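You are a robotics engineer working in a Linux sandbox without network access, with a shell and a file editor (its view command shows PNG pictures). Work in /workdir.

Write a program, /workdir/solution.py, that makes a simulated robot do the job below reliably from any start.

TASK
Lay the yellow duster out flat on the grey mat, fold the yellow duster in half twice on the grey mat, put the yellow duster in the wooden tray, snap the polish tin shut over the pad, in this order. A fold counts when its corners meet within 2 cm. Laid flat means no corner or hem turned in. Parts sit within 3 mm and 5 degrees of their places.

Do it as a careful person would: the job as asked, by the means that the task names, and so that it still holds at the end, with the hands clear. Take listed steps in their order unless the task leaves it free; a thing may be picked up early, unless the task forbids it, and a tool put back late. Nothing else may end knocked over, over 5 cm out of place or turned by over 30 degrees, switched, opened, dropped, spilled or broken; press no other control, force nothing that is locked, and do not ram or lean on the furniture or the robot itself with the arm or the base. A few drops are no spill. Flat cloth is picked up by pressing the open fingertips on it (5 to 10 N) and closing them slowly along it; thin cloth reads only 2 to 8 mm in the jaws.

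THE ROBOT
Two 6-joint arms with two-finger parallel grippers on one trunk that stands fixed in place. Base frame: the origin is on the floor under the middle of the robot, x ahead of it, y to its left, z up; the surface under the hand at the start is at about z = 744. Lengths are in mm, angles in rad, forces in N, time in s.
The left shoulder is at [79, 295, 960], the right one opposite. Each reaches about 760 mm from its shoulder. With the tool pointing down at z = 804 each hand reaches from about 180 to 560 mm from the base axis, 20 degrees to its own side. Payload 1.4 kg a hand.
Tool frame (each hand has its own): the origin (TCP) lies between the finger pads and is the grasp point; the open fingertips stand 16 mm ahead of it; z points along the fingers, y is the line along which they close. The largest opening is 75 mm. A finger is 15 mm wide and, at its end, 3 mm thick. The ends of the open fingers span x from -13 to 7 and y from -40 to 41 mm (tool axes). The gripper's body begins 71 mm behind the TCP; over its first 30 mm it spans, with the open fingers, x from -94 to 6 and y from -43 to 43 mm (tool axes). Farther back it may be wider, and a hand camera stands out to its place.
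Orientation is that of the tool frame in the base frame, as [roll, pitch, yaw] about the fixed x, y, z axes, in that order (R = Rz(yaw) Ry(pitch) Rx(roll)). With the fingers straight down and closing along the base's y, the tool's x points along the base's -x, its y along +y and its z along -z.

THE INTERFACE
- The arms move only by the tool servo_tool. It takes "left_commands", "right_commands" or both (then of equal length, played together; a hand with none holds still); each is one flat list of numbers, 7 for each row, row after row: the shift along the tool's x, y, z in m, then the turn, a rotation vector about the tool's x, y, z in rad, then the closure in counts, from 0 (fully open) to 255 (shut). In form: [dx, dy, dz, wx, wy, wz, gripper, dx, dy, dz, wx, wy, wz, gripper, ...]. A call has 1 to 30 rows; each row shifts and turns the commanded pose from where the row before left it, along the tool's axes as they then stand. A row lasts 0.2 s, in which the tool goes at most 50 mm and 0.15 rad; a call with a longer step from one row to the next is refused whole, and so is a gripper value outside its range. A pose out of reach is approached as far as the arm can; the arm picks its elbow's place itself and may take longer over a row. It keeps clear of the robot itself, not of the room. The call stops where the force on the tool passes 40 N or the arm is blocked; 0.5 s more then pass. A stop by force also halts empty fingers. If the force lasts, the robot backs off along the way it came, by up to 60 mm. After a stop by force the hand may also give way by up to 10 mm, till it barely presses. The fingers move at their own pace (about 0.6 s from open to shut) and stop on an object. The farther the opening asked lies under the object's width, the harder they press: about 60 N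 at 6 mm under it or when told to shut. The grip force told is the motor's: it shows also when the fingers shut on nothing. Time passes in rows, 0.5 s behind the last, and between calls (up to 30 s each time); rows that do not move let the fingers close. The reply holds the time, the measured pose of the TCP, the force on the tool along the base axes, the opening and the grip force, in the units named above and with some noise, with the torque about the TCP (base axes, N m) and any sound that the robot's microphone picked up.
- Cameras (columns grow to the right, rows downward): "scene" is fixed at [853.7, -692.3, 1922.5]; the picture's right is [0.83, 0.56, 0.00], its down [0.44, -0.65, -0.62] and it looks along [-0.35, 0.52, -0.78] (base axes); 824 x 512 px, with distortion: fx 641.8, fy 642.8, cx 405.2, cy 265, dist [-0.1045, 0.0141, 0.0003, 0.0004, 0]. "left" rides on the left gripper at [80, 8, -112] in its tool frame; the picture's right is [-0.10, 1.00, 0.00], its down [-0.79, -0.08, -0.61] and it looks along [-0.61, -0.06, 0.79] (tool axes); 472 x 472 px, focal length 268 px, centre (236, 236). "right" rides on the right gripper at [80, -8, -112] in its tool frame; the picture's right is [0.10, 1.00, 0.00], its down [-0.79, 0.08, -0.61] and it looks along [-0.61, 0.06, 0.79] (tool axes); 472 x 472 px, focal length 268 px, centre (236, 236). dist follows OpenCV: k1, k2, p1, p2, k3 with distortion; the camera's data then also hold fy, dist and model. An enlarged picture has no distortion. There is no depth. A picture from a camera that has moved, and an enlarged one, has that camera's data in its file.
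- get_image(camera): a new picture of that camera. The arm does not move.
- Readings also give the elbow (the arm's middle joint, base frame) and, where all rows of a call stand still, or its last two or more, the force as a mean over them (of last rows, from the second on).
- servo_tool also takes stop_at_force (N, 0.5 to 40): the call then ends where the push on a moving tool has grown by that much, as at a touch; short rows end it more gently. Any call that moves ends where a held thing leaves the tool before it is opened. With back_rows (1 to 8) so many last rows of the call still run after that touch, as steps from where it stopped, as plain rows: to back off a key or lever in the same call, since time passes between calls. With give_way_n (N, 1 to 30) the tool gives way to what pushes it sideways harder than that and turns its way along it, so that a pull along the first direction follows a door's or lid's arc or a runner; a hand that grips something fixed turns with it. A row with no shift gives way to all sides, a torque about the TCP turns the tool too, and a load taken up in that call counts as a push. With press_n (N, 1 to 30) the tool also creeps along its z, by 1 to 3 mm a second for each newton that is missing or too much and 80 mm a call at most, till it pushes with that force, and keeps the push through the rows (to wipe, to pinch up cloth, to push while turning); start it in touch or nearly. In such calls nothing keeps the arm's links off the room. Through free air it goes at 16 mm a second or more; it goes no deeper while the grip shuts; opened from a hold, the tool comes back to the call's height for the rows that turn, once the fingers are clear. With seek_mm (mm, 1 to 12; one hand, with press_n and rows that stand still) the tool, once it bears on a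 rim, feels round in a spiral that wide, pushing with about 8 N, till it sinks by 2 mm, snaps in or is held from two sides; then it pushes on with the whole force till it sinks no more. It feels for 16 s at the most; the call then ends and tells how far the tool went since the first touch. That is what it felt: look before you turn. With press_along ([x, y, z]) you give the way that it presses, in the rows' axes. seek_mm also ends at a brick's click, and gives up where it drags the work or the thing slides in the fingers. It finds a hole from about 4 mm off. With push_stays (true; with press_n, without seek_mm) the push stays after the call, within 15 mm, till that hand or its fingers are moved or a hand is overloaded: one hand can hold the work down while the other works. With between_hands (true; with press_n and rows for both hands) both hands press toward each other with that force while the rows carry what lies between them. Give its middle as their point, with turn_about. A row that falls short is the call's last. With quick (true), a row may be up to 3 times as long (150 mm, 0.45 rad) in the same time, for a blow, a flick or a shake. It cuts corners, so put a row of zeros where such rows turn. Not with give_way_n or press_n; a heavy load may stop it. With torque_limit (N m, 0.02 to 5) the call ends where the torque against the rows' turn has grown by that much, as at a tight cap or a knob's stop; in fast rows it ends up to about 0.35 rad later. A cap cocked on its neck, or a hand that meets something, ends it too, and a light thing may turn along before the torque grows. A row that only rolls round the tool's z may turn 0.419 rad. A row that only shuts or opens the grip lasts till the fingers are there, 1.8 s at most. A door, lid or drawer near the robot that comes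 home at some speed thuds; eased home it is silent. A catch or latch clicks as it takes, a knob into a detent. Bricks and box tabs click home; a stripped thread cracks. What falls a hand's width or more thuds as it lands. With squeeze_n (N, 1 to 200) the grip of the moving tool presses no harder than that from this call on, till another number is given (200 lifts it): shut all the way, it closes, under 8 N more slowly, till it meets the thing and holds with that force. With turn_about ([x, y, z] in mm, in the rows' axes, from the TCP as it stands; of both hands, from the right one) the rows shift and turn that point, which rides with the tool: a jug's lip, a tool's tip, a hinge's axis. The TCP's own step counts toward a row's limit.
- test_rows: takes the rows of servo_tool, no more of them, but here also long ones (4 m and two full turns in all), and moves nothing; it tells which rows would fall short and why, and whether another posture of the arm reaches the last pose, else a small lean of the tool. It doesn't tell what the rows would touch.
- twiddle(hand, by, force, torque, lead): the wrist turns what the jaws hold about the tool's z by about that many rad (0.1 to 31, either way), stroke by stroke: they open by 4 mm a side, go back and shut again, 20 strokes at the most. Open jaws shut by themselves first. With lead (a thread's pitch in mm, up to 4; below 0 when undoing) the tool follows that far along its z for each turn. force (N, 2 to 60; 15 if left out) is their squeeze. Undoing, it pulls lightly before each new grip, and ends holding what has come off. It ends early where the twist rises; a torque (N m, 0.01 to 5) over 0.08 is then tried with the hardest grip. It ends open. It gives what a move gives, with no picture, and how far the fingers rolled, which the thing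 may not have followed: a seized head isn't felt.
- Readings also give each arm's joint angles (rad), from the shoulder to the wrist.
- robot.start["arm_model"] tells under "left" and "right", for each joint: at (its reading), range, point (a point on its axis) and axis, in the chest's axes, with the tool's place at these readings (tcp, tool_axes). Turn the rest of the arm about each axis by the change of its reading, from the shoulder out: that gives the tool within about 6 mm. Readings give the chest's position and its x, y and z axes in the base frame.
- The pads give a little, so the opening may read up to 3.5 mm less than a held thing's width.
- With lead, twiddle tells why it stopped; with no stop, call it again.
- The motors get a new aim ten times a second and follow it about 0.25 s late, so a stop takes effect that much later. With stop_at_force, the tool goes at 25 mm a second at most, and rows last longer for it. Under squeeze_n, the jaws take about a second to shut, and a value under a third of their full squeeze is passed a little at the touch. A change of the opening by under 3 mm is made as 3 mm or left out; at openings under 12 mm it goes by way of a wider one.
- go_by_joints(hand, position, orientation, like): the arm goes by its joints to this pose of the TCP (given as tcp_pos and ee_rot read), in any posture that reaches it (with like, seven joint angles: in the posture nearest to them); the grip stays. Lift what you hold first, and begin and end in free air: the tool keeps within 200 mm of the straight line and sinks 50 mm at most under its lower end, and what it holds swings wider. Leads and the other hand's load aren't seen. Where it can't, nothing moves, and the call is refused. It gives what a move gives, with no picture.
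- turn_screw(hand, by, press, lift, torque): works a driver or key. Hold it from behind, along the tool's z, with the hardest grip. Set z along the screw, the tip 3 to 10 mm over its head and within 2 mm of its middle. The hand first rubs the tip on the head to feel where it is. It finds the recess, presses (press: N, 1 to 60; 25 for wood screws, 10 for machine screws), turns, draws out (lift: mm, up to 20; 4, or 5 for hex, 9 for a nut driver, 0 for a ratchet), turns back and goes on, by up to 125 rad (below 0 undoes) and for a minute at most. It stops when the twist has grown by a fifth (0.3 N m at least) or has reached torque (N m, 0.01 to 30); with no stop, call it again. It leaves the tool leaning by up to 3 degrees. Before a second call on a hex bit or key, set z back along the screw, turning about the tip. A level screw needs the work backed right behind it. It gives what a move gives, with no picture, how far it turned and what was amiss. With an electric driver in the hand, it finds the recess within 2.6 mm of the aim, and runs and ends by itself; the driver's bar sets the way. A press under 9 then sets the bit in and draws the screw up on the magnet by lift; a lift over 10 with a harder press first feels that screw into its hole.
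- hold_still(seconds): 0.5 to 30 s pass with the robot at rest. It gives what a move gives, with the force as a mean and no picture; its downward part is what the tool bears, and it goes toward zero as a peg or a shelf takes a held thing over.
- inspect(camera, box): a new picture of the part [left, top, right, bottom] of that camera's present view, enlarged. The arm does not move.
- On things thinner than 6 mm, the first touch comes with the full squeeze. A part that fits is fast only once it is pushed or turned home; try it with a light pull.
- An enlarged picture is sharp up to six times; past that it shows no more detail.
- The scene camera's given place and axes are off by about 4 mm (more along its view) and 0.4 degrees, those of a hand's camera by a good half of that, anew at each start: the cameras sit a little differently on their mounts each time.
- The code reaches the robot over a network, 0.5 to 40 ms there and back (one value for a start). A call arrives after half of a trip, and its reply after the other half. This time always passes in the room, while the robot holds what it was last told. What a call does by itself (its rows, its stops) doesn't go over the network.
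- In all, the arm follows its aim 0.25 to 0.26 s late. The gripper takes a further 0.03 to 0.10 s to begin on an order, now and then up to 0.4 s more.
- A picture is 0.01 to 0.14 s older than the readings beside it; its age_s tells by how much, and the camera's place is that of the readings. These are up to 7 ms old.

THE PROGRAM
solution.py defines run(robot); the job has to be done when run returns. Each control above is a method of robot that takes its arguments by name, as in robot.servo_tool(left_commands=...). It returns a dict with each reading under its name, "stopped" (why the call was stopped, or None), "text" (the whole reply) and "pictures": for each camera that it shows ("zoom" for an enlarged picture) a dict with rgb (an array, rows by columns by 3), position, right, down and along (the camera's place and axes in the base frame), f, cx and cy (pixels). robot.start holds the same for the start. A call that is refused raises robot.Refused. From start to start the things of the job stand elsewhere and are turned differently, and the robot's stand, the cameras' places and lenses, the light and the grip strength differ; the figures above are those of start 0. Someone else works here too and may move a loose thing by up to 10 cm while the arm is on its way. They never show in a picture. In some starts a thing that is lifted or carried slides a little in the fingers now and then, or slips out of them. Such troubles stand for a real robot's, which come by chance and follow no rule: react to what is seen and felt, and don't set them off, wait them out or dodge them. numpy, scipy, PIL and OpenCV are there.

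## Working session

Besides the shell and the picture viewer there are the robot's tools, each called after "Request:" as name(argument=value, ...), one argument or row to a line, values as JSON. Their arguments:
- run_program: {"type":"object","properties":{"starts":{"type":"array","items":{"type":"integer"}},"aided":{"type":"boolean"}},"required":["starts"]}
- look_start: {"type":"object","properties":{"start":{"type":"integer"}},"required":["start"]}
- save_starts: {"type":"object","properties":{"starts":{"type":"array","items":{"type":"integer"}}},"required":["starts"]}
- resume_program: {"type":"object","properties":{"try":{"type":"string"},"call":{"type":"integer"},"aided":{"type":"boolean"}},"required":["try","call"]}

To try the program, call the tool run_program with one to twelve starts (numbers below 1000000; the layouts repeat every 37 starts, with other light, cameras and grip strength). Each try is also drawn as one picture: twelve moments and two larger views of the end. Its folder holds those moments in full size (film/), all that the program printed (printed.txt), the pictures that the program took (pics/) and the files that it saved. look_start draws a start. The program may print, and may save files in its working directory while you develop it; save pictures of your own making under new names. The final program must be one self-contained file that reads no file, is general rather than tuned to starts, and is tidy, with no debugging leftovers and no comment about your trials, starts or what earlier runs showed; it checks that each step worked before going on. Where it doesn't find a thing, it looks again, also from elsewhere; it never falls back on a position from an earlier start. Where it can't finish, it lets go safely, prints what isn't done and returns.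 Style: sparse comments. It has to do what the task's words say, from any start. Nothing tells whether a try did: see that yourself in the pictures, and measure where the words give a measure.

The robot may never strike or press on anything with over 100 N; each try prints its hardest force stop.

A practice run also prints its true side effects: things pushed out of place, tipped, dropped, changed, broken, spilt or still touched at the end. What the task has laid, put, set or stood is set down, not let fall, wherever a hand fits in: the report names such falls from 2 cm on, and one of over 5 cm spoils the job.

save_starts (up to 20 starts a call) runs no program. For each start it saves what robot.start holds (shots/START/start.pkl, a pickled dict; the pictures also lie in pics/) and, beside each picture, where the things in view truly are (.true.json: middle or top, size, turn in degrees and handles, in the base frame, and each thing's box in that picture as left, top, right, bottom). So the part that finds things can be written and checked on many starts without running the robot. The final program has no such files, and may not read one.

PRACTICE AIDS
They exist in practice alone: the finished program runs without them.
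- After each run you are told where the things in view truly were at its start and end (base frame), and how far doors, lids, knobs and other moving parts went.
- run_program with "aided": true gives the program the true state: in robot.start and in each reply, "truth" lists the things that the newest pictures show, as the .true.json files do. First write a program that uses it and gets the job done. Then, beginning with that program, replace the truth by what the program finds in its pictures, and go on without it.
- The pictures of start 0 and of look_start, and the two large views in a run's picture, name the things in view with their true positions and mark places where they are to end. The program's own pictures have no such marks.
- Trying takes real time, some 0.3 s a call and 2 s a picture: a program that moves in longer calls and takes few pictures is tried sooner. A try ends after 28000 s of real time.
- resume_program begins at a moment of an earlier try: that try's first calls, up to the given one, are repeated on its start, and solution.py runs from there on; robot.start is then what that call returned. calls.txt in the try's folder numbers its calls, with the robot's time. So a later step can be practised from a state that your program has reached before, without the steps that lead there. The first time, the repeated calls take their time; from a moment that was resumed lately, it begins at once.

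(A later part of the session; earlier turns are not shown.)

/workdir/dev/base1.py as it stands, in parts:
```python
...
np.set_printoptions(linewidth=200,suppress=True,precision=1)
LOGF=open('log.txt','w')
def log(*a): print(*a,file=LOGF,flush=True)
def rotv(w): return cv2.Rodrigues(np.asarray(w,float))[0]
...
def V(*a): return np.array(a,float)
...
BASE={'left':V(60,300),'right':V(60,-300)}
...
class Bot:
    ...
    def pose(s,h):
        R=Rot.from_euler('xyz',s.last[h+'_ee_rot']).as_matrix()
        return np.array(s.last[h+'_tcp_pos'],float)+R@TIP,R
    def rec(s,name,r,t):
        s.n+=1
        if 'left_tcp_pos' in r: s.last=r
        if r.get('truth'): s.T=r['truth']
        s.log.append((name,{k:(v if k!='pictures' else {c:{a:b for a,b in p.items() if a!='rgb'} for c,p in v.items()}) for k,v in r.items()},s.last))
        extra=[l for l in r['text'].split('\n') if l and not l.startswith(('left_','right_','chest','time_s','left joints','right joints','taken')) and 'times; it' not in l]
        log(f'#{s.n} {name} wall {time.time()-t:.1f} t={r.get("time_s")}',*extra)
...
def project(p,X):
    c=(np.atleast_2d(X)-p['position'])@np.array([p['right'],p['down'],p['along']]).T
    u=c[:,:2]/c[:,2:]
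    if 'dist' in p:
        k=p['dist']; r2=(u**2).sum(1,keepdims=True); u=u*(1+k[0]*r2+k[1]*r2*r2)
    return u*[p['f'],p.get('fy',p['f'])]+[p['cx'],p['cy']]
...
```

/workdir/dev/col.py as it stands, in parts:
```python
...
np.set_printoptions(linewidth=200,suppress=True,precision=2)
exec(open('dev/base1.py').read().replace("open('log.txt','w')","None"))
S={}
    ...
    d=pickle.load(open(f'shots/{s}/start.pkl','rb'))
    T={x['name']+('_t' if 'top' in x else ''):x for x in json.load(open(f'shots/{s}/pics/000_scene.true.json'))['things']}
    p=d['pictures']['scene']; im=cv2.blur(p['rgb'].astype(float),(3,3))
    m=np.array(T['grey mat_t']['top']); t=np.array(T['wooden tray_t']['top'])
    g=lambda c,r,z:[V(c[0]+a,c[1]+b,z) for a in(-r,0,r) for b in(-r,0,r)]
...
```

View /workdir/view/a.jpg

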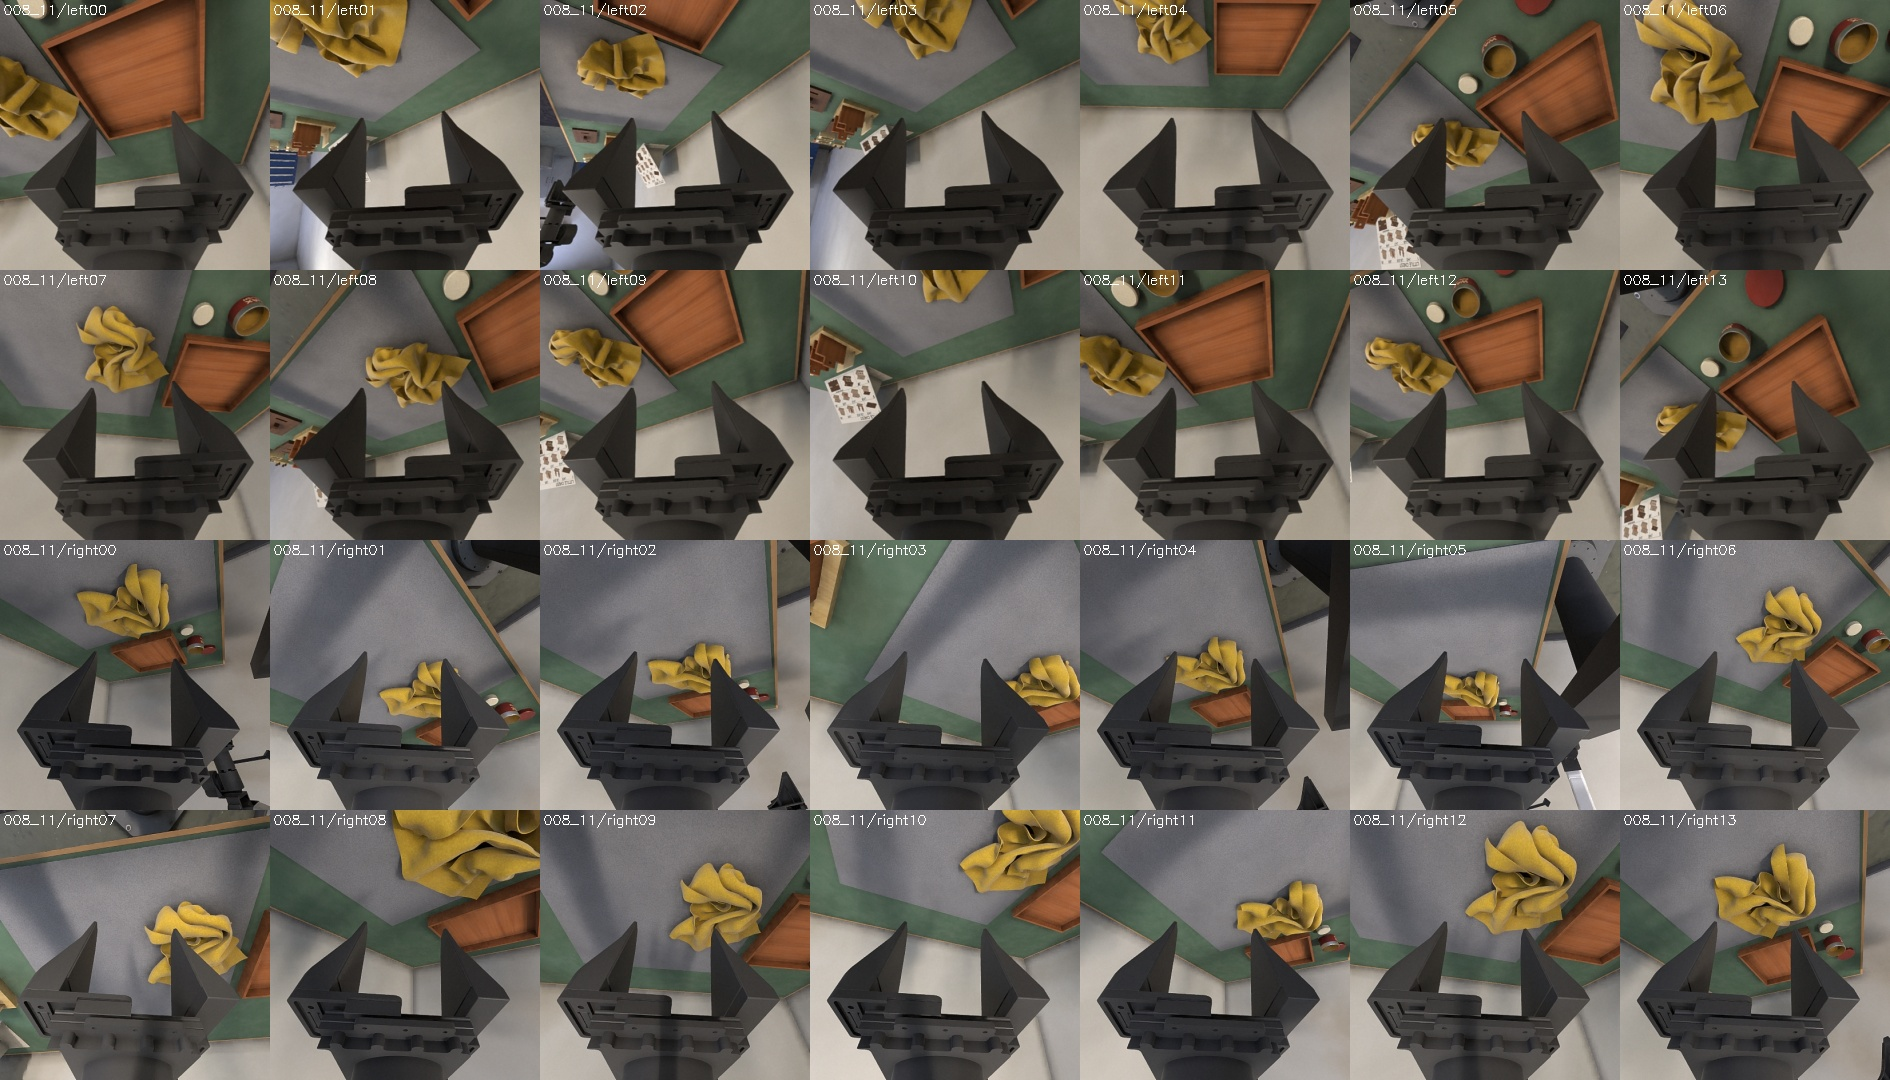

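```bash
cd /workdir; cat > dev/reg.py <<'E'
import pickle,numpy as np,json,cv2,sys,glob
from scipy.optimize import least_squares
from scipy.ndimage import map_coordinates
exec(open('dev/base1.py').read().replace("open('log.txt','w')","None"))
def chroma(rgb,s=.8):
    l=np.log(cv2.GaussianBlur(rgb.astype(np.float32),(0,0),s)+4)
    return l[...,0]-l[...,1],l[...,2]-l[...,1],l[...,1]
def moved(p,v,about):
    R=rotv(v[:3]); q=dict(p)
    q['position']=about+R@(p['position']-about)+v[3:6]
    for k in('right','down','along'): q[k]=R@p[k]
    return q
def model(mat,tray,cam,tab):
    E=[]
    def side(c,hx,hy,zf,cls,skip=()):
        for k,(n,hn,ht) in enumerate(((V(1,0,0),hx,hy),(V(-1,0,0),hx,hy),(V(0,1,0),hy,hx),(V(0,-1,0),hy,hx))):
            t=V(-n[1],n[0],0); o=V(c[0],c[1],0)+n*hn; z=zf((cam-o)@n>0)
            for s in np.arange(-ht+8,ht-7,12): E.append((o+t*s+V(0,0,z),t,n,cls,k))
    side(mat,238,248,lambda f:740 if f else 744,0)
    side(tray,120,120,lambda f:740 if f else 770,1)
    for k,(o,n,t,L) in enumerate(((V(mat[0]+tab[0],mat[1]+tab[2],740),V(1,0,0),V(0,-1,0),1100),(V(mat[0]+tab[1],mat[1]+tab[2],740),V(-1,0,0),V(0,-1,0),1100),(V(mat[0]+tab[0],mat[1]+tab[2],740),V(0,-1,0),V(1,0,0),tab[1]-tab[0]))):
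        for s in np.arange(15,L-15,15): E.append((o+t*s,t,n,2,k))
    return [np.array(x) for x in zip(*E)]
def search(p,F,X,T,N,cls,R):
    a,b,l=F
    u=project(p,X); ok=((X-p['position'])@p['along']>30)
    t=project(p,X+T)-u; t/=np.linalg.norm(t,axis=1,keepdims=True); n=np.c_[-t[:,1],t[:,0]]; n*=np.sign(((project(p,X+N)-u)*n).sum(1))[:,None]
    s=np.arange(-R-3,R+3.1,.5); P=u[:,None]+n[:,None]*s[None,:,None]
    g=lambda A:map_coordinates(A,[P[...,1]-.5,P[...,0]-.5],order=1,cval=np.nan)
    A,B,L=g(a),g(b),g(l); G=A+B*(cls[:,None]==0)
    d=G[:,:-4]-G[:,4:]; d=d[:,4:-4]
    Ai,Bi,Li,Ao,Bo=A[:,:-12],B[:,:-12],L[:,:-12],A[:,12:],B[:,12:]
    good=(Ao<-.11)&(Bo<-.05)&np.where(cls[:,None]==0,(abs(Ai)<.13)&(Bi>-.06)&(Li>L[:,12:]-.1),(Ai>0.05)&(Ai-.25>Bi*-.3-.2))
    d=np.where(good,d,0); k=d.argmax(1); i=np.arange(len(k)); ok&=(d[i,k]>.1)
    w=np.clip(d-.6*d[i,k][:,None],0,None)*(abs(np.arange(d.shape[1])-k[:,None])<5); sk=(w*s[6:-6]).sum(1)/(w.sum(1)+1e-9)
    return ok,u+n*sk[:,None],n
def register(p,rgb,mat,tray,tab,tcp,use=(0,1,2)):
    F=chroma(rgb); X,T,N,cls,k=model(mat,tray,p['position'],tab); v=np.zeros(6)
    for R in (30,14,6,3):
        ok,U,n=search(moved(p,v,tcp),F,X,T,N,cls,R); ok&=np.isin(cls,use)
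        f=lambda v:np.r_[((project(moved(p,v,tcp),X[ok])-U[ok])*n[ok]).sum(1),v[3:]/15,v[:3]/.1]
        r=least_squares(f,v,loss='cauchy',f_scale=R/6,x_scale=[.01]*3+[3]*3); v=r.x
    return v,r,(X[ok],U[ok],n[ok],cls[ok],k[ok])
if __name__=='__main__':
  out=[]
  for d in sorted(glob.glob('runs/008_*')):
    L=pickle.load(open(d+'/log.pkl','rb')); cnt={'left':0,'right':0}
    s=int(d.split('start')[1]); T={x['name']+('_t' if 'top' in x else ''):x for x in json.load(open(f'shots/{s}/pics/000_scene.true.json'))['things']}
    mat=np.array(T['grey mat_t']['top']); tray=np.array(T['wooden tray_t']['top'])
    for name,r,last in L:
        if not name.startswith('img'): continue
        h=name[4:]; p=r['pictures'][h]; rgb=cv2.imread(f'{d}/{h}{cnt[h]:02d}.png')[:,:,::-1]; cnt[h]+=1
        tcp=np.array(last[h+'_tcp_pos']); R=Rot.from_euler('xyz',last[h+'_ee_rot']).as_matrix()
        v,res,obs=register(p,rgb,mat,tray,TAB:=(-250,440,640),tcp,use=(0,1))
        cov=np.sqrt(np.diag(np.linalg.inv(res.jac.T@res.jac)))*.5
        q=moved(p,v,tcp); X,Tt,N,cls,k=model(mat,tray,p['position'],TAB); ok,U,n=search(q,chroma(rgb),X,Tt,N,cls,25)
        tb=[]
        for j in range(3):
            m=ok&(cls==2)&(k==j)
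            if m.sum()>5:
                dd=(U[m]-[236,236])/q['f']; ray=dd[:,:1]*q['right']+dd[:,1:]*q['down']+q['along']; P=q['position']+ray*((740-q['position'][2])/ray[:,2:]); tb.append(round(np.median((P-mat)[:,j//2])))
            else: tb.append(None)
        if s==11: print(s,h[0],'rot(tool)',np.degrees(R.T@v[:3]),'t',v[3:],'n',len(obs[0]),'rms %.2f'%np.median(abs(res.fun)),'sd',np.degrees(cov[:3]).max().round(1),cov[3:].max().round(1),tb)
        out.append((s,h,p,last,v,obs,cov))
  pickle.dump(out,open('dev/reg.pkl','wb'))
E
python3 dev/reg.py
```

```text
11 l rot(tool) [ 0.1 -3.6 -3.5] t [1.4 1.4 1.1] n 71 rms 0.11 sd 0.1 0.5 [None, 425, 647]
11 l rot(tool) [-1.2 -3.1 -2.6] t [-0.5 -1.6  4.2] n 83 rms 0.08 sd 0.2 1.5 [None, 425, None]
11 l rot(tool) [-2.8 -2.4 -2.3] t [-0.3  1.9  2.8] n 87 rms 0.08 sd 0.1 0.7 [-243, 426, None]
11 l rot(tool) [-0.5 -3.5 -2.7] t [-2.8 -5.1  2.6] n 93 rms 0.08 sd 0.2 2.0 [None, 427, None]
11 l rot(tool) [ 2.7 -2.9 -4.4] t [-2.3 -1.   1.8] n 121 rms 0.14 sd 0.2 2.1 [None, 426, 644]
11 l rot(tool) [-1.  -3.5 -3.7] t [ 1.2 -3.7  0.6] n 129 rms 0.16 sd 0.1 0.4 [-244, 422, None]
11 l rot(tool) [ 2.6 -1.8 -3.8] t [ 2.3 -3.8  4. ] n 106 rms 0.20 sd 0.2 0.8 [None, 422, 646]
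11 l rot(tool) [ 2.6 -1.6 -4.3] t [-1.2 -9.7  2.2] n 122 rms 0.21 sd 0.1 0.8 [None, 422, 645]
11 l rot(tool) [ 0.2 -3.6 -3.7] t [-2.  -8.2 -1.2] n 146 rms 0.16 sd 0.1 0.6 [-244, 424, None]
11 l rot(tool) [-1.2 -3.6 -3.5] t [1.6 1.5 1. ] n 98 rms 0.12 sd 0.1 0.6 [None, 425, 647]
11 l rot(tool) [ 0.8 -3.3 -3.6] t [-5.4 -9.   4. ] n 91 rms 0.07 sd 0.2 2.3 [None, 426, None]
11 l rot(tool) [-0.5 -3.7 -3.5] t [1.1 1.6 3.6] n 98 rms 0.08 sd 0.1 0.4 [None, 424, 647]
11 l rot(tool) [-0.1 -3.8 -3.6] t [3.2 1.  1.1] n 119 rms 0.15 sd 0.1 0.5 [None, 423, 647]
11 l rot(tool) [-0.9 -3.9 -4.2] t [ 2.  -0.5 -1.3] n 95 rms 0.20 sd 0.1 0.4 [-244, 426, None]
11 r rot(tool) [-1.3 -0.1  0.9] t [ 0.4 -5.9 -4.4] n 125 rms 0.13 sd 0.1 1.0 [-244, 427, 641]
11 r rot(tool) [-1.6 -0.   0.7] t [-0.1 -2.  -0.8] n 77 rms 0.11 sd 0.1 0.5 [-244, None, 643]
11 r rot(tool) [-1.4 -0.6  1.1] t [ 0.  -4.5 -1.4] n 92 rms 0.10 sd 0.1 1.1 [-245, 426, None]
11 r rot(tool) [-1.7 -0.7  0.6] t [ 0.1  1.1 -0.4] n 64 rms 0.06 sd 1.0 5.5 [None, 425, None]
11 r rot(tool) [-1.8 -0.5  0.6] t [ 1.8 -6.1 -1.5] n 105 rms 0.12 sd 0.1 1.0 [-245, 428, 642]
11 r rot(tool) [-0.2 -1.9  1.2] t [ 2.6 -0.1  0.2] n 94 rms 0.09 sd 0.2 1.4 [-245, 425, 626]
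11 r rot(tool) [-1.8  1.   0.4] t [ 2.2 -6.5 -0.6] n 146 rms 0.12 sd 0.1 0.9 [-245, 425, 645]
11 r rot(tool) [-0.3  1.3  0.9] t [ 2.  -4.8  0.7] n 91 rms 0.15 sd 0.2 0.9 [-244, 431, None]
11 r rot(tool) [-1.4  0.6  0.9] t [-1.6 -8.  -1.2] n 82 rms 0.10 sd 0.2 2.2 [None, 427, 640]
11 r rot(tool) [-0.8  1.6  0.5] t [-1.2 -6.7 -2. ] n 99 rms 0.16 sd 0.1 0.8 [None, 426, 648]
11 r rot(tool) [-1.2  1.   0.8] t [-1.3 -5.1 -2.6] n 115 rms 0.15 sd 0.2 1.5 [None, 427, 642]
11 r rot(tool) [-1.5 -0.9  1.3] t [ 1.4 -2.8 -2.7] n 101 rms 0.09 sd 0.1 1.4 [None, 427, 640]
11 r rot(tool) [-1.3  1.8 -0. ] t [-0.1 -7.5  0.2] n 99 rms 0.11 sd 0.2 1.1 [None, 424, 646]
11 r rot(tool) [-1.7  0.2  0.8] t [ 1.5 -6.2 -2.4] n 115 rms 0.18 sd 0.2 1.3 [-246, 428, 643]
```

```bash
cd /workdir; cat > dev/reg2.py <<'E'
import pickle,numpy as np
exec(open('dev/reg.py').read().split("if __name__")[0])
D=pickle.load(open('dev/reg.pkl','rb'))
def axes(h,q):
    sg=-1 if h=='left' else 1; y=BASE[h][1]
    P=np.array([[60,y,919],[80,y,960],[80,y,1224],[20,y,1469],[20,y,1543],[20,y,1543.]]); A=np.array([[0,0,sg],[0,1,0],[0,1,0],[0,1,0],[sg,0,0],[0,0,sg]],float)
    q=np.array(q)[[0,1,3,4,5,6]]-[0,0,0,0,np.pi/2,0]; R=np.eye(3);t=np.zeros(3);Ps=[];As=[]
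    for i in range(6):
        Ps.append(R@P[i]+t);As.append(R@A[i]); Ri=rotv(A[i]*q[i]); t=R@(P[i]-Ri@P[i])+t;R=R@Ri
    return np.array(Ps),np.array(As),q
np.set_printoptions(precision=1)
for s in (11,2,3):
  for h in BASE:
    d=[x for x in D if x[0]==s and x[1]==h and x[6][3:].max()<2.5]
    print(s,h,len(d)); prev=None
    for _,_,p,last,v,obs,cov in d:
        P,A,q=axes(h,last[h+'_joint angles']); tcp=np.array(last[h+'_tcp_pos'])
        J=np.vstack([A.T*200,np.cross(A,tcp-P).T]); dq=np.linalg.lstsq(J,np.r_[v[:3]*200,v[3:]],rcond=None)[0]
        if s!=3 and (h=='left' or s==2): print('   q',q.round(2).tolist(),'dq',np.degrees(dq),'w',np.degrees(v[:3]),'t',v[3:],tcp.round())
E
python3 dev/reg2.py
```

```text
11 left 14
   q [0.06, 0.53, 1.33, 1.17, -0.03, -0.22] dq [-0.9 -3.2  4.4 -4.7 -1.   2.7] w [-1.5 -3.3  3.5] t [1.4 1.4 1.1] [450. 281. 931.]
   q [0.31, 0.52, 1.29, 0.83, -0.29, -0.49] dq [-0.2 -3.   4.8 -5.1 -0.5  3.4] w [-2.6 -1.7  2.9] t [-0.5 -1.6  4.2] [511. 124. 959.]
   q [0.04, 0.55, 0.9, 1.44, -0.42, -1.0] dq [-0.7 -4.6  7.3 -6.4 -0.6  3.2] w [-1.5 -2.3  3.4] t [-0.3  1.9  2.8] [ 489.  248. 1036.]
   q [0.43, 0.46, 0.88, 1.34, -0.14, -0.28] dq [ 0.3 -4.9  7.9 -6.6 -0.3  3.5] w [-3.  -2.1  2.7] t [-2.8 -5.1  2.6] [ 446.  110. 1075.]
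   q [0.59, -0.12, 1.41, 1.41, 0.29, 0.56] dq [-0.5 -4.3  4.4 -4.3 -1.   2.7] w [-4.4 -3.   2.5] t [-2.3 -1.   1.8] [ 302.  168. 1114.]
   q [0.29, 0.04, 1.95, 1.04, -0.04, -0.35] dq [-0.1 -2.7  2.5 -3.4 -0.3  3.8] w [-1.7 -3.1  3.8] t [ 1.2 -3.7  0.6] [316. 233. 935.]
   q [0.44, 0.54, 1.28, 1.28, 0.04, 0.72] dq [-0.3 -2.8  3.2 -3.5 -0.8  3.4] w [-2.2 -2.5  3.6] t [ 2.3 -3.8  4. ] [401. 118. 943.]
   q [0.72, 0.37, 1.31, 1.32, 0.16, 0.83] dq [ 0.7 -2.3  2.8 -3.4 -0.5  4.5] w [-3.3 -2.   3.6] t [-1.2 -9.7  2.2] [335.  50. 996.]
   q [0.66, 0.16, 1.77, 0.96, 0.01, 0.04] dq [ 0.8 -2.6  3.5 -4.6  0.2  4.5] w [-3.  -2.3  3.5] t [-2.  -8.2 -1.2] [319.  98. 947.]
   q [0.02, 0.29, 1.22, 1.41, -0.13, -0.49] dq [-1.  -3.2  4.2 -4.6 -0.9  3. ] w [-1.6 -3.2  3.7] t [1.6 1.5 1. ] [ 412.  293. 1045.]
   q [0.66, 0.26, 1.02, 1.29, 0.1, 0.15] dq [ 1.2 -3.5  5.  -4.8  0.4  4.2] w [-3.8 -1.7  2.5] t [-5.4 -9.   4. ] [ 383.   64. 1118.]
   q [-0.02, 0.08, 1.82, 0.94, -0.1, -0.31] dq [-1.1 -2.9  2.9 -3.5 -1.   2.7] w [-1.7 -3.4  3.4] t [1.1 1.6 3.6] [385. 302. 959.]
   q [0.04, -0.12, 1.74, 1.25, -0.07, -0.23] dq [-1.4 -2.5  2.3 -3.4 -1.1  2.5] w [-1.9 -3.4  3.5] t [3.2 1.  1.1] [ 319.  287. 1024.]
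   q [0.14, 0.22, 1.77, 1.16, -0.0, -0.48] dq [-1.  -2.8  3.  -4.1 -1.   3.2] w [-1.5 -3.7  4.2] t [ 2.  -0.5 -1.3] [346. 281. 934.]
11 right 13
2 left 14
   q [0.06, 0.53, 1.33, 1.16, -0.02, -0.13] dq [ 0.5  1.2 -1.1  1.7  1.3 -0.5] w [ 1.5  1.7 -0.9] t [-2.8  1.  -2.5] [451. 280. 932.]
   q [0.32, 0.49, 1.34, 0.78, -0.24, -0.39] dq [ 0.3  1.9 -1.5  1.8  1.4 -0.9] w [ 2.2  1.4 -0.3] t [  0.2   2.1 -10. ] [509. 124. 960.]
   q [0.05, 0.49, 0.99, 1.36, -0.38, -0.88] dq [ 0.5  1.6 -0.7  1.1  1.6 -0.5] w [ 1.7  1.7 -0.5] t [-0.3  0.9 -9.3] [ 487.  248. 1038.]
   q [0.44, 0.48, 0.85, 1.35, -0.12, -0.23] dq [ 0.3  1.2 -0.   0.8  1.4 -0.9] w [ 2.3  1.  -0.5] t [ 0.6  2.3 -9.9] [ 448.  106. 1079.]
   q [0.61, -0.12, 1.41, 1.43, 0.32, 0.61] dq [ 0.5  1.7 -1.1  1.5  1.3 -0.7] w [ 2.5  1.  -0.5] t [ 1.5  1.6 -3.1] [ 299.  167. 1114.]
   q [0.3, 0.04, 1.95, 1.03, -0.03, -0.3] dq [ 0.3  1.3 -0.7  1.1  1.6 -0.7] w [ 2.1  1.1 -0.8] t [-0.4  4.1 -2.3] [316. 231. 935.]
   q [0.43, 0.52, 1.29, 1.26, 0.05, 0.76] dq [ 0.4  2.4 -3.7  3.4  1.2 -0.7] w [ 2.   1.4 -1.1] t [0.4 1.  0.5] [402. 118. 944.]
   q [0.73, 0.37, 1.31, 1.32, 0.16, 0.85] dq [ 0.2  2.8 -3.3  3.   1.2 -0.6] w [ 2.7  1.1 -0.6] t [ 1.9  1.4 -2.8] [334.  48. 994.]
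   q [0.66, 0.16, 1.78, 0.96, 0.02, 0.06] dq [ 0.2  1.6 -0.5  0.8  1.6 -1. ] w [ 2.6  0.4 -0.7] t [ 1.8  4.2 -6.6] [319.  98. 945.]
   q [0.03, 0.28, 1.24, 1.38, -0.1, -0.4] dq [ 0.7  1.   0.3  0.5  1.6 -0.3] w [ 1.7  1.7 -0.6] t [-1.7  0.8 -7.2] [ 413.  291. 1045.]
   q [0.66, 0.26, 1.02, 1.28, 0.11, 0.17] dq [ 0.5  0.9  0.4  0.5  1.6 -0.9] w [ 2.6  0.4 -0.4] t [ 0.8  1.6 -8.6] [ 383.   64. 1118.]
   q [-0.01, 0.07, 1.84, 0.92, -0.08, -0.24] dq [ 0.7  1.1 -0.3  1.   1.6 -0.2] w [ 1.6  1.7 -0.4] t [-2.6  0.8 -4.9] [383. 301. 957.]
   q [0.05, -0.12, 1.76, 1.23, -0.05, -0.17] dq [ 0.4  1.4  0.2  0.3  1.2 -0.4] w [ 1.4  1.8 -0.5] t [-0.4  2.  -6.6] [ 319.  286. 1021.]
   q [0.13, 0.22, 1.76, 1.16, -0.01, -0.42] dq [ 0.5  1.1 -0.7  1.2  1.4 -0.2] w [ 1.6  1.3 -0.7] t [-1.3  1.9 -1.1] [346. 280. 933.]
2 right 14
   q [0.42, -0.08, 1.87, 0.86, -0.26, -0.44] dq [-1.   2.9 -1.4  2.1  0.9 -2. ] w [-2.8  2.1  0.3] t [  4.2  -8.4 -10.7] [ 351. -143. 1001.]
   q [0.35, 0.18, 1.86, 1.02, -0.03, -0.28] dq [-0.2  3.1 -2.8  2.6  1.3 -1.4] w [-2.4  2.2  1.1] t [ 3.5 -5.1 -2.8] [ 335. -206.  919.]
   q [0.16, 0.1, 1.96, 0.83, -0.23, -0.72] dq [ 0.2  3.6 -2.9  2.6  1.6 -0.6] w [-2.2  2.8  0.4] t [ 2.9 -3.5 -6.5] [ 374. -240.  918.]
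   q [-0.1, 0.33, 1.67, 0.98, -0.11, -0.6] dq [ 0.7  3.6 -4.1  3.8  1.  -0.4] w [-0.8  3.3  1. ] t [ 2.2  1.  -3.3] [ 414. -342.  917.]
   q [0.38, 0.08, 1.74, 1.16, -0.11, -0.56] dq [-0.9  3.2 -2.3  2.5  1.1 -2.1] w [-2.5  2.4  1.1] t [ 4.5 -8.1 -5.2] [ 337. -197.  974.]
   q [-0.22, 0.09, 1.99, 1.04, -0.34, -1.51] dq [ 1.8  3.2 -3.   2.1  1.7  1. ] w [-1.   2.9  0.8] t [ 4.3  3.1 -2.6] [ 346. -347.  912.]
   q [0.48, 0.36, 1.18, 1.4, 0.01, 0.07] dq [-0.5  2.7 -2.5  2.9  1.1 -1.8] w [-2.7  2.1  1.1] t [ 2.1 -7.3 -5.7] [ 381. -132. 1029.]
   q [0.56, 0.39, 1.66, 1.13, -0.03, 0.8] dq [-1.   2.2 -2.4  2.8  1.6 -2.2] w [-2.6  1.3  1.2] t [  4.7 -10.8  -2.2] [318. -95. 907.]
   q [0.45, 0.84, 0.88, 0.96, -0.13, -0.25] dq [-0.3  4.7 -7.5  6.6  1.2 -1.5] w [-3.1  2.5  0.6] t [ 1.4 -7.1 -9. ] [541. -58. 925.]
   q [0.6, 0.27, 1.65, 1.02, 0.14, 0.59] dq [-0.8  2.6 -2.2  2.7  1.  -2.2] w [-3.2  2.   1.1] t [ 3.  -9.3 -5.9] [350. -97. 942.]
   q [0.36, 0.32, 1.29, 1.08, 0.06, 0.12] dq [-0.4  2.5 -2.   2.7  1.  -1.3] w [-2.5  2.5  0.3] t [ 0.6 -6.9 -9. ] [ 452. -159. 1024.]
   q [-0.0, 0.58, 0.97, 1.35, -0.25, -0.8] dq [ 0.6  4.  -5.1  4.3  1.6 -0.2] w [-1.6  3.1  0.4] t [ 0.7  0.  -7. ] [ 497. -291. 1003.]
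   q [0.56, 0.46, 1.38, 1.04, 0.11, 0.41] dq [-0.8  2.4 -2.6  3.4  0.8 -2.2] w [-2.9  2.2  1.1] t [  1.3 -10.1  -5.5] [409. -82. 943.]
   q [0.5, 0.7, 0.84, 1.44, -0.08, -0.44] dq [-0.3  3.9 -5.1  4.5  1.4 -1.4] w [-2.9  1.9  0.8] t [ 2.7 -7.1 -5.8] [441. -97. 988.]
3 left 14
3 right 14
```

```bash
cd /workdir; cat > dev/reg3.py <<'E'
exec(open('dev/reg2.py').read().split("for s in")[0])
def design(h,last,kind):
    P,A,q=axes(h,last[h+'_joint angles']); tcp=np.array(last[h+'_tcp_pos']); R=Rot.from_euler('xyz',last[h+'_ee_rot']).as_matrix()
    J=np.vstack([A.T,np.cross(A,tcp-P).T]); Z=np.zeros((3,3)); cols=[J*.03]
    if 't' in kind: cols.append(np.vstack([Z,R*10]))
    if 'm' in kind: cols.append(np.vstack([R*.005,Z]))
    if 'b' in kind: cols.append(np.vstack([Z,np.eye(3)*10]))
    if 'r' in kind: cols.append(np.vstack([A.T*.03,np.zeros((3,6))]))
    if 'g' in kind: cols.append(J*(q-[.3,.3,1.4,1.1,0,0])*.02)
    if 's' in kind:
        com=(tcp+P[4])/2; tau=np.cross(com-P,[0,0,-1]); cols.append(J*(tau*A).sum(1)/300*.02)
    return np.hstack(cols)
for kind in('','tm','tmb','tmr','tmg','tms','tmbr','tmbrgs'):
  print('kind',kind)
  E=[]
  for s in (11,2,3):
    for h in BASE:
        d=[x for x in D if x[0]==s and x[1]==h and x[6][3:].max()<2.5]
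        Ms=[design(h,x[3],kind) for x in d]; Ws=[]
        for x in d:
            p=x[2]; tcp=np.array(x[3][h+'_tcp_pos']); X,U,n=x[5][:3]; v=x[4]
            f=lambda v:((project(moved(p,v,tcp),X)-U)*n).sum(1)
            Jv=np.array([(f(v+e*s_)-f(v))/s_ for e,s_ in zip(np.eye(6),[1e-4]*3+[.01]*3)]).T
            C=np.linalg.inv(Jv.T@Jv/.8**2+np.diag([1e2]*3+[1e-3]*3))+np.diag([.002]*3+[.7]*3)**2
            Ws.append(np.linalg.cholesky(np.linalg.inv(C)).T)
        def fit(I):
            A=np.vstack([Ws[i]@Ms[i] for i in I]+[np.eye(Ms[0].shape[1])]); y=np.concatenate([Ws[i]@d[i][4] for i in I]+[np.zeros(Ms[0].shape[1])])
            return np.linalg.lstsq(A,y,rcond=None)[0]
        e=np.array([d[i][4]-Ms[i]@fit([j for j in range(len(d)) if j!=i]) for i in range(len(d))]); E.append(e)
        if kind in('tm','tmb','tmr'): print('    ',s,h,fit(range(len(d))))
  E=np.vstack(E); print('  loo rms deg',np.degrees(E[:,:3].std(0)).round(2).tolist(),'mm',E[:,3:].std(0).round(2).tolist())
E
python3 dev/reg3.py
```

```text
kind 
  loo rms deg [0.22, 0.3, 0.28] mm [2.27, 2.97, 2.66]
kind tm
     11 left [ 0.  -0.6  0.1 -1.4 -0.4  2.1  0.8  0.2  0.3 -0.4 -1.4 -0.4]
     11 right [-0.5  0.4 -0.1  0.2 -0.9 -0.1  0.  -0.3 -0.3  0.2 -0.7 -0. ]
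     2 left [ 0.2  1.  -0.7  0.9  0.8 -0.4  0.  -0.1  0.  -0.2 -0.1  0.1]
     2 right [ 0.2  1.1 -1.   1.7  0.9 -0.5 -0.4 -0.4  0.2 -0.4  0.6 -0.1]
     3 left [ 0.2 -0.2  0.4 -0.9  0.2  3.2  0.5 -0.1 -0.2 -0.4 -0.9 -0.6]
     3 right [ 0.1 -0.   0.5 -0.8 -0.1 -2.  -0.1 -0.  -0.1  0.1 -0.5 -0.3]
  loo rms deg [0.25, 0.3, 0.29] mm [2.12, 2.65, 2.17]
kind tmb
     11 left [-0.1  0.1 -0.5 -1.6 -0.4  2.   0.1  0.2 -0.  -0.5 -0.9 -0.3 -1.2  0.2 -0.2]
     11 right [-0.3 -0.   0.   0.6 -1.   0.1 -0.1 -0.2 -0.9  0.8 -0.7  0.   0.5 -0.2 -1. ]
     2 left [ 0.2  0.4 -0.2  1.   0.9 -0.4  0.4 -0.  -0.1  0.  -0.4  0.1  0.7 -0.3 -0.2]
     2 right [ 0.3 -0.1 -0.2  2.2  0.8 -0.4 -0.1 -0.3 -0.9  0.1 -0.  -0.1  1.5  0.4 -1.6]
     3 left [-0.   0.2 -0.2 -0.8  0.2  3.   0.2 -0.1 -0.4 -0.1 -0.6 -0.5 -0.7 -0.  -0.4]
     3 right [ 0.1 -0.1  0.1 -0.4 -0.1 -2.1 -0.4 -0.1 -0.9  0.1 -0.5 -0.3 -0.2  0.1 -1.3]
  loo rms deg [0.24, 0.29, 0.29] mm [1.34, 1.85, 1.81]
kind tmr
     11 left [ 0.1  0.  -0.3 -0.6  0.   1.1  0.5  0.  -0.  -0.8 -0.6 -0.2 -0.2 -0.4 -0.4 -0.4 -0.5  1. ]
     11 right [-0.3  0.5 -0.2  0.5 -0.5 -0.  -0.  -0.3 -0.2  0.5 -0.4 -0.  -0.  -0.1 -0.1 -0.1 -0.5  0.1]
     2 left [ 0.2  0.8 -0.5  0.7  0.9 -0.3  0.1 -0.1  0.1  0.  -0.3  0.  -0.1  0.1  0.1  0.1 -0.1 -0.2]
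     2 right [-0.   1.1 -0.9  1.6  0.4 -0.3 -0.4 -0.5  0.1 -0.7  0.4 -0.1  0.   0.   0.   0.   0.5 -0.3]
     3 left [ 0.3  0.1  0.1 -0.4  0.4  1.5  0.4 -0.3 -0.3 -0.2 -0.4 -0.3 -0.3 -0.2 -0.2 -0.2 -0.2  1.6]
     3 right [ 0.1  0.3  0.1 -0.3 -0.1 -1.2 -0.2 -0.2 -0.1 -0.3 -0.3 -0.2 -0.2 -0.2 -0.2 -0.2  0.1 -1.1]
  loo rms deg [0.24, 0.28, 0.29] mm [2.01, 2.64, 2.33]
kind tmg
  loo rms deg [0.24, 0.27, 0.32] mm [1.79, 2.15, 1.99]
kind tms
  loo rms deg [0.22, 0.25, 0.29] mm [1.91, 2.5, 1.97]
kind tmbr
  loo rms deg [0.24, 0.29, 0.3] mm [1.26, 1.8, 1.91]
kind tmbrgs
  loo rms deg [0.22, 0.24, 0.3] mm [1.27, 1.81, 1.76]
```

```bash
cd /workdir; mkdir -p src
python3 - <<'E'
import cv2,glob,numpy as np
out=[]
for h in('left','right'):
    ims=[cv2.imread(f).astype(np.float32) for f in glob.glob(f'runs/008_*/{h}*.png')]
    m=np.mean(ims,0); m=np.clip(m*2,0,255).astype(np.uint8); m=cv2.resize(m,None,fx=1.5,fy=1.5)
    exec(open('dev/base1.py').read().replace("open('log.txt','w')","None"))
    s=1 if h=='left' else -1
    p=dict(position=V(80,8*s,-112),right=V(-.1*s,.995,0),down=V(-.787,-.079*s,-.612),along=V(-.609,-.061*s,.791),f=267.6,cx=236,cy=236)
    for g in (1,-1):
        F=np.array([(x,g*(37.5+y),z) for x,y,z in ((-14,-1,18),(8,-1,18),(8,5,18),(-14,5,18),(8,-1,-62),(8,28,-62),(-50,-1,-62),(-50,28,-62))])
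        cv2.polylines(m,[cv2.convexHull((project(p,F)*1.5).astype(np.int32))],True,(0,255,255),1)
    B=np.array([(x,y,z) for x in(-94,8) for y in(-66,66) for z in(-62,-130)],float)
    cv2.polylines(m,[cv2.convexHull((project(p,B)*1.5).astype(np.int32))],True,(0,0,255),1)
    out.append(m)
cv2.imwrite('view/a.jpg',np.hstack(out))
E
```

```text
(no output)
```

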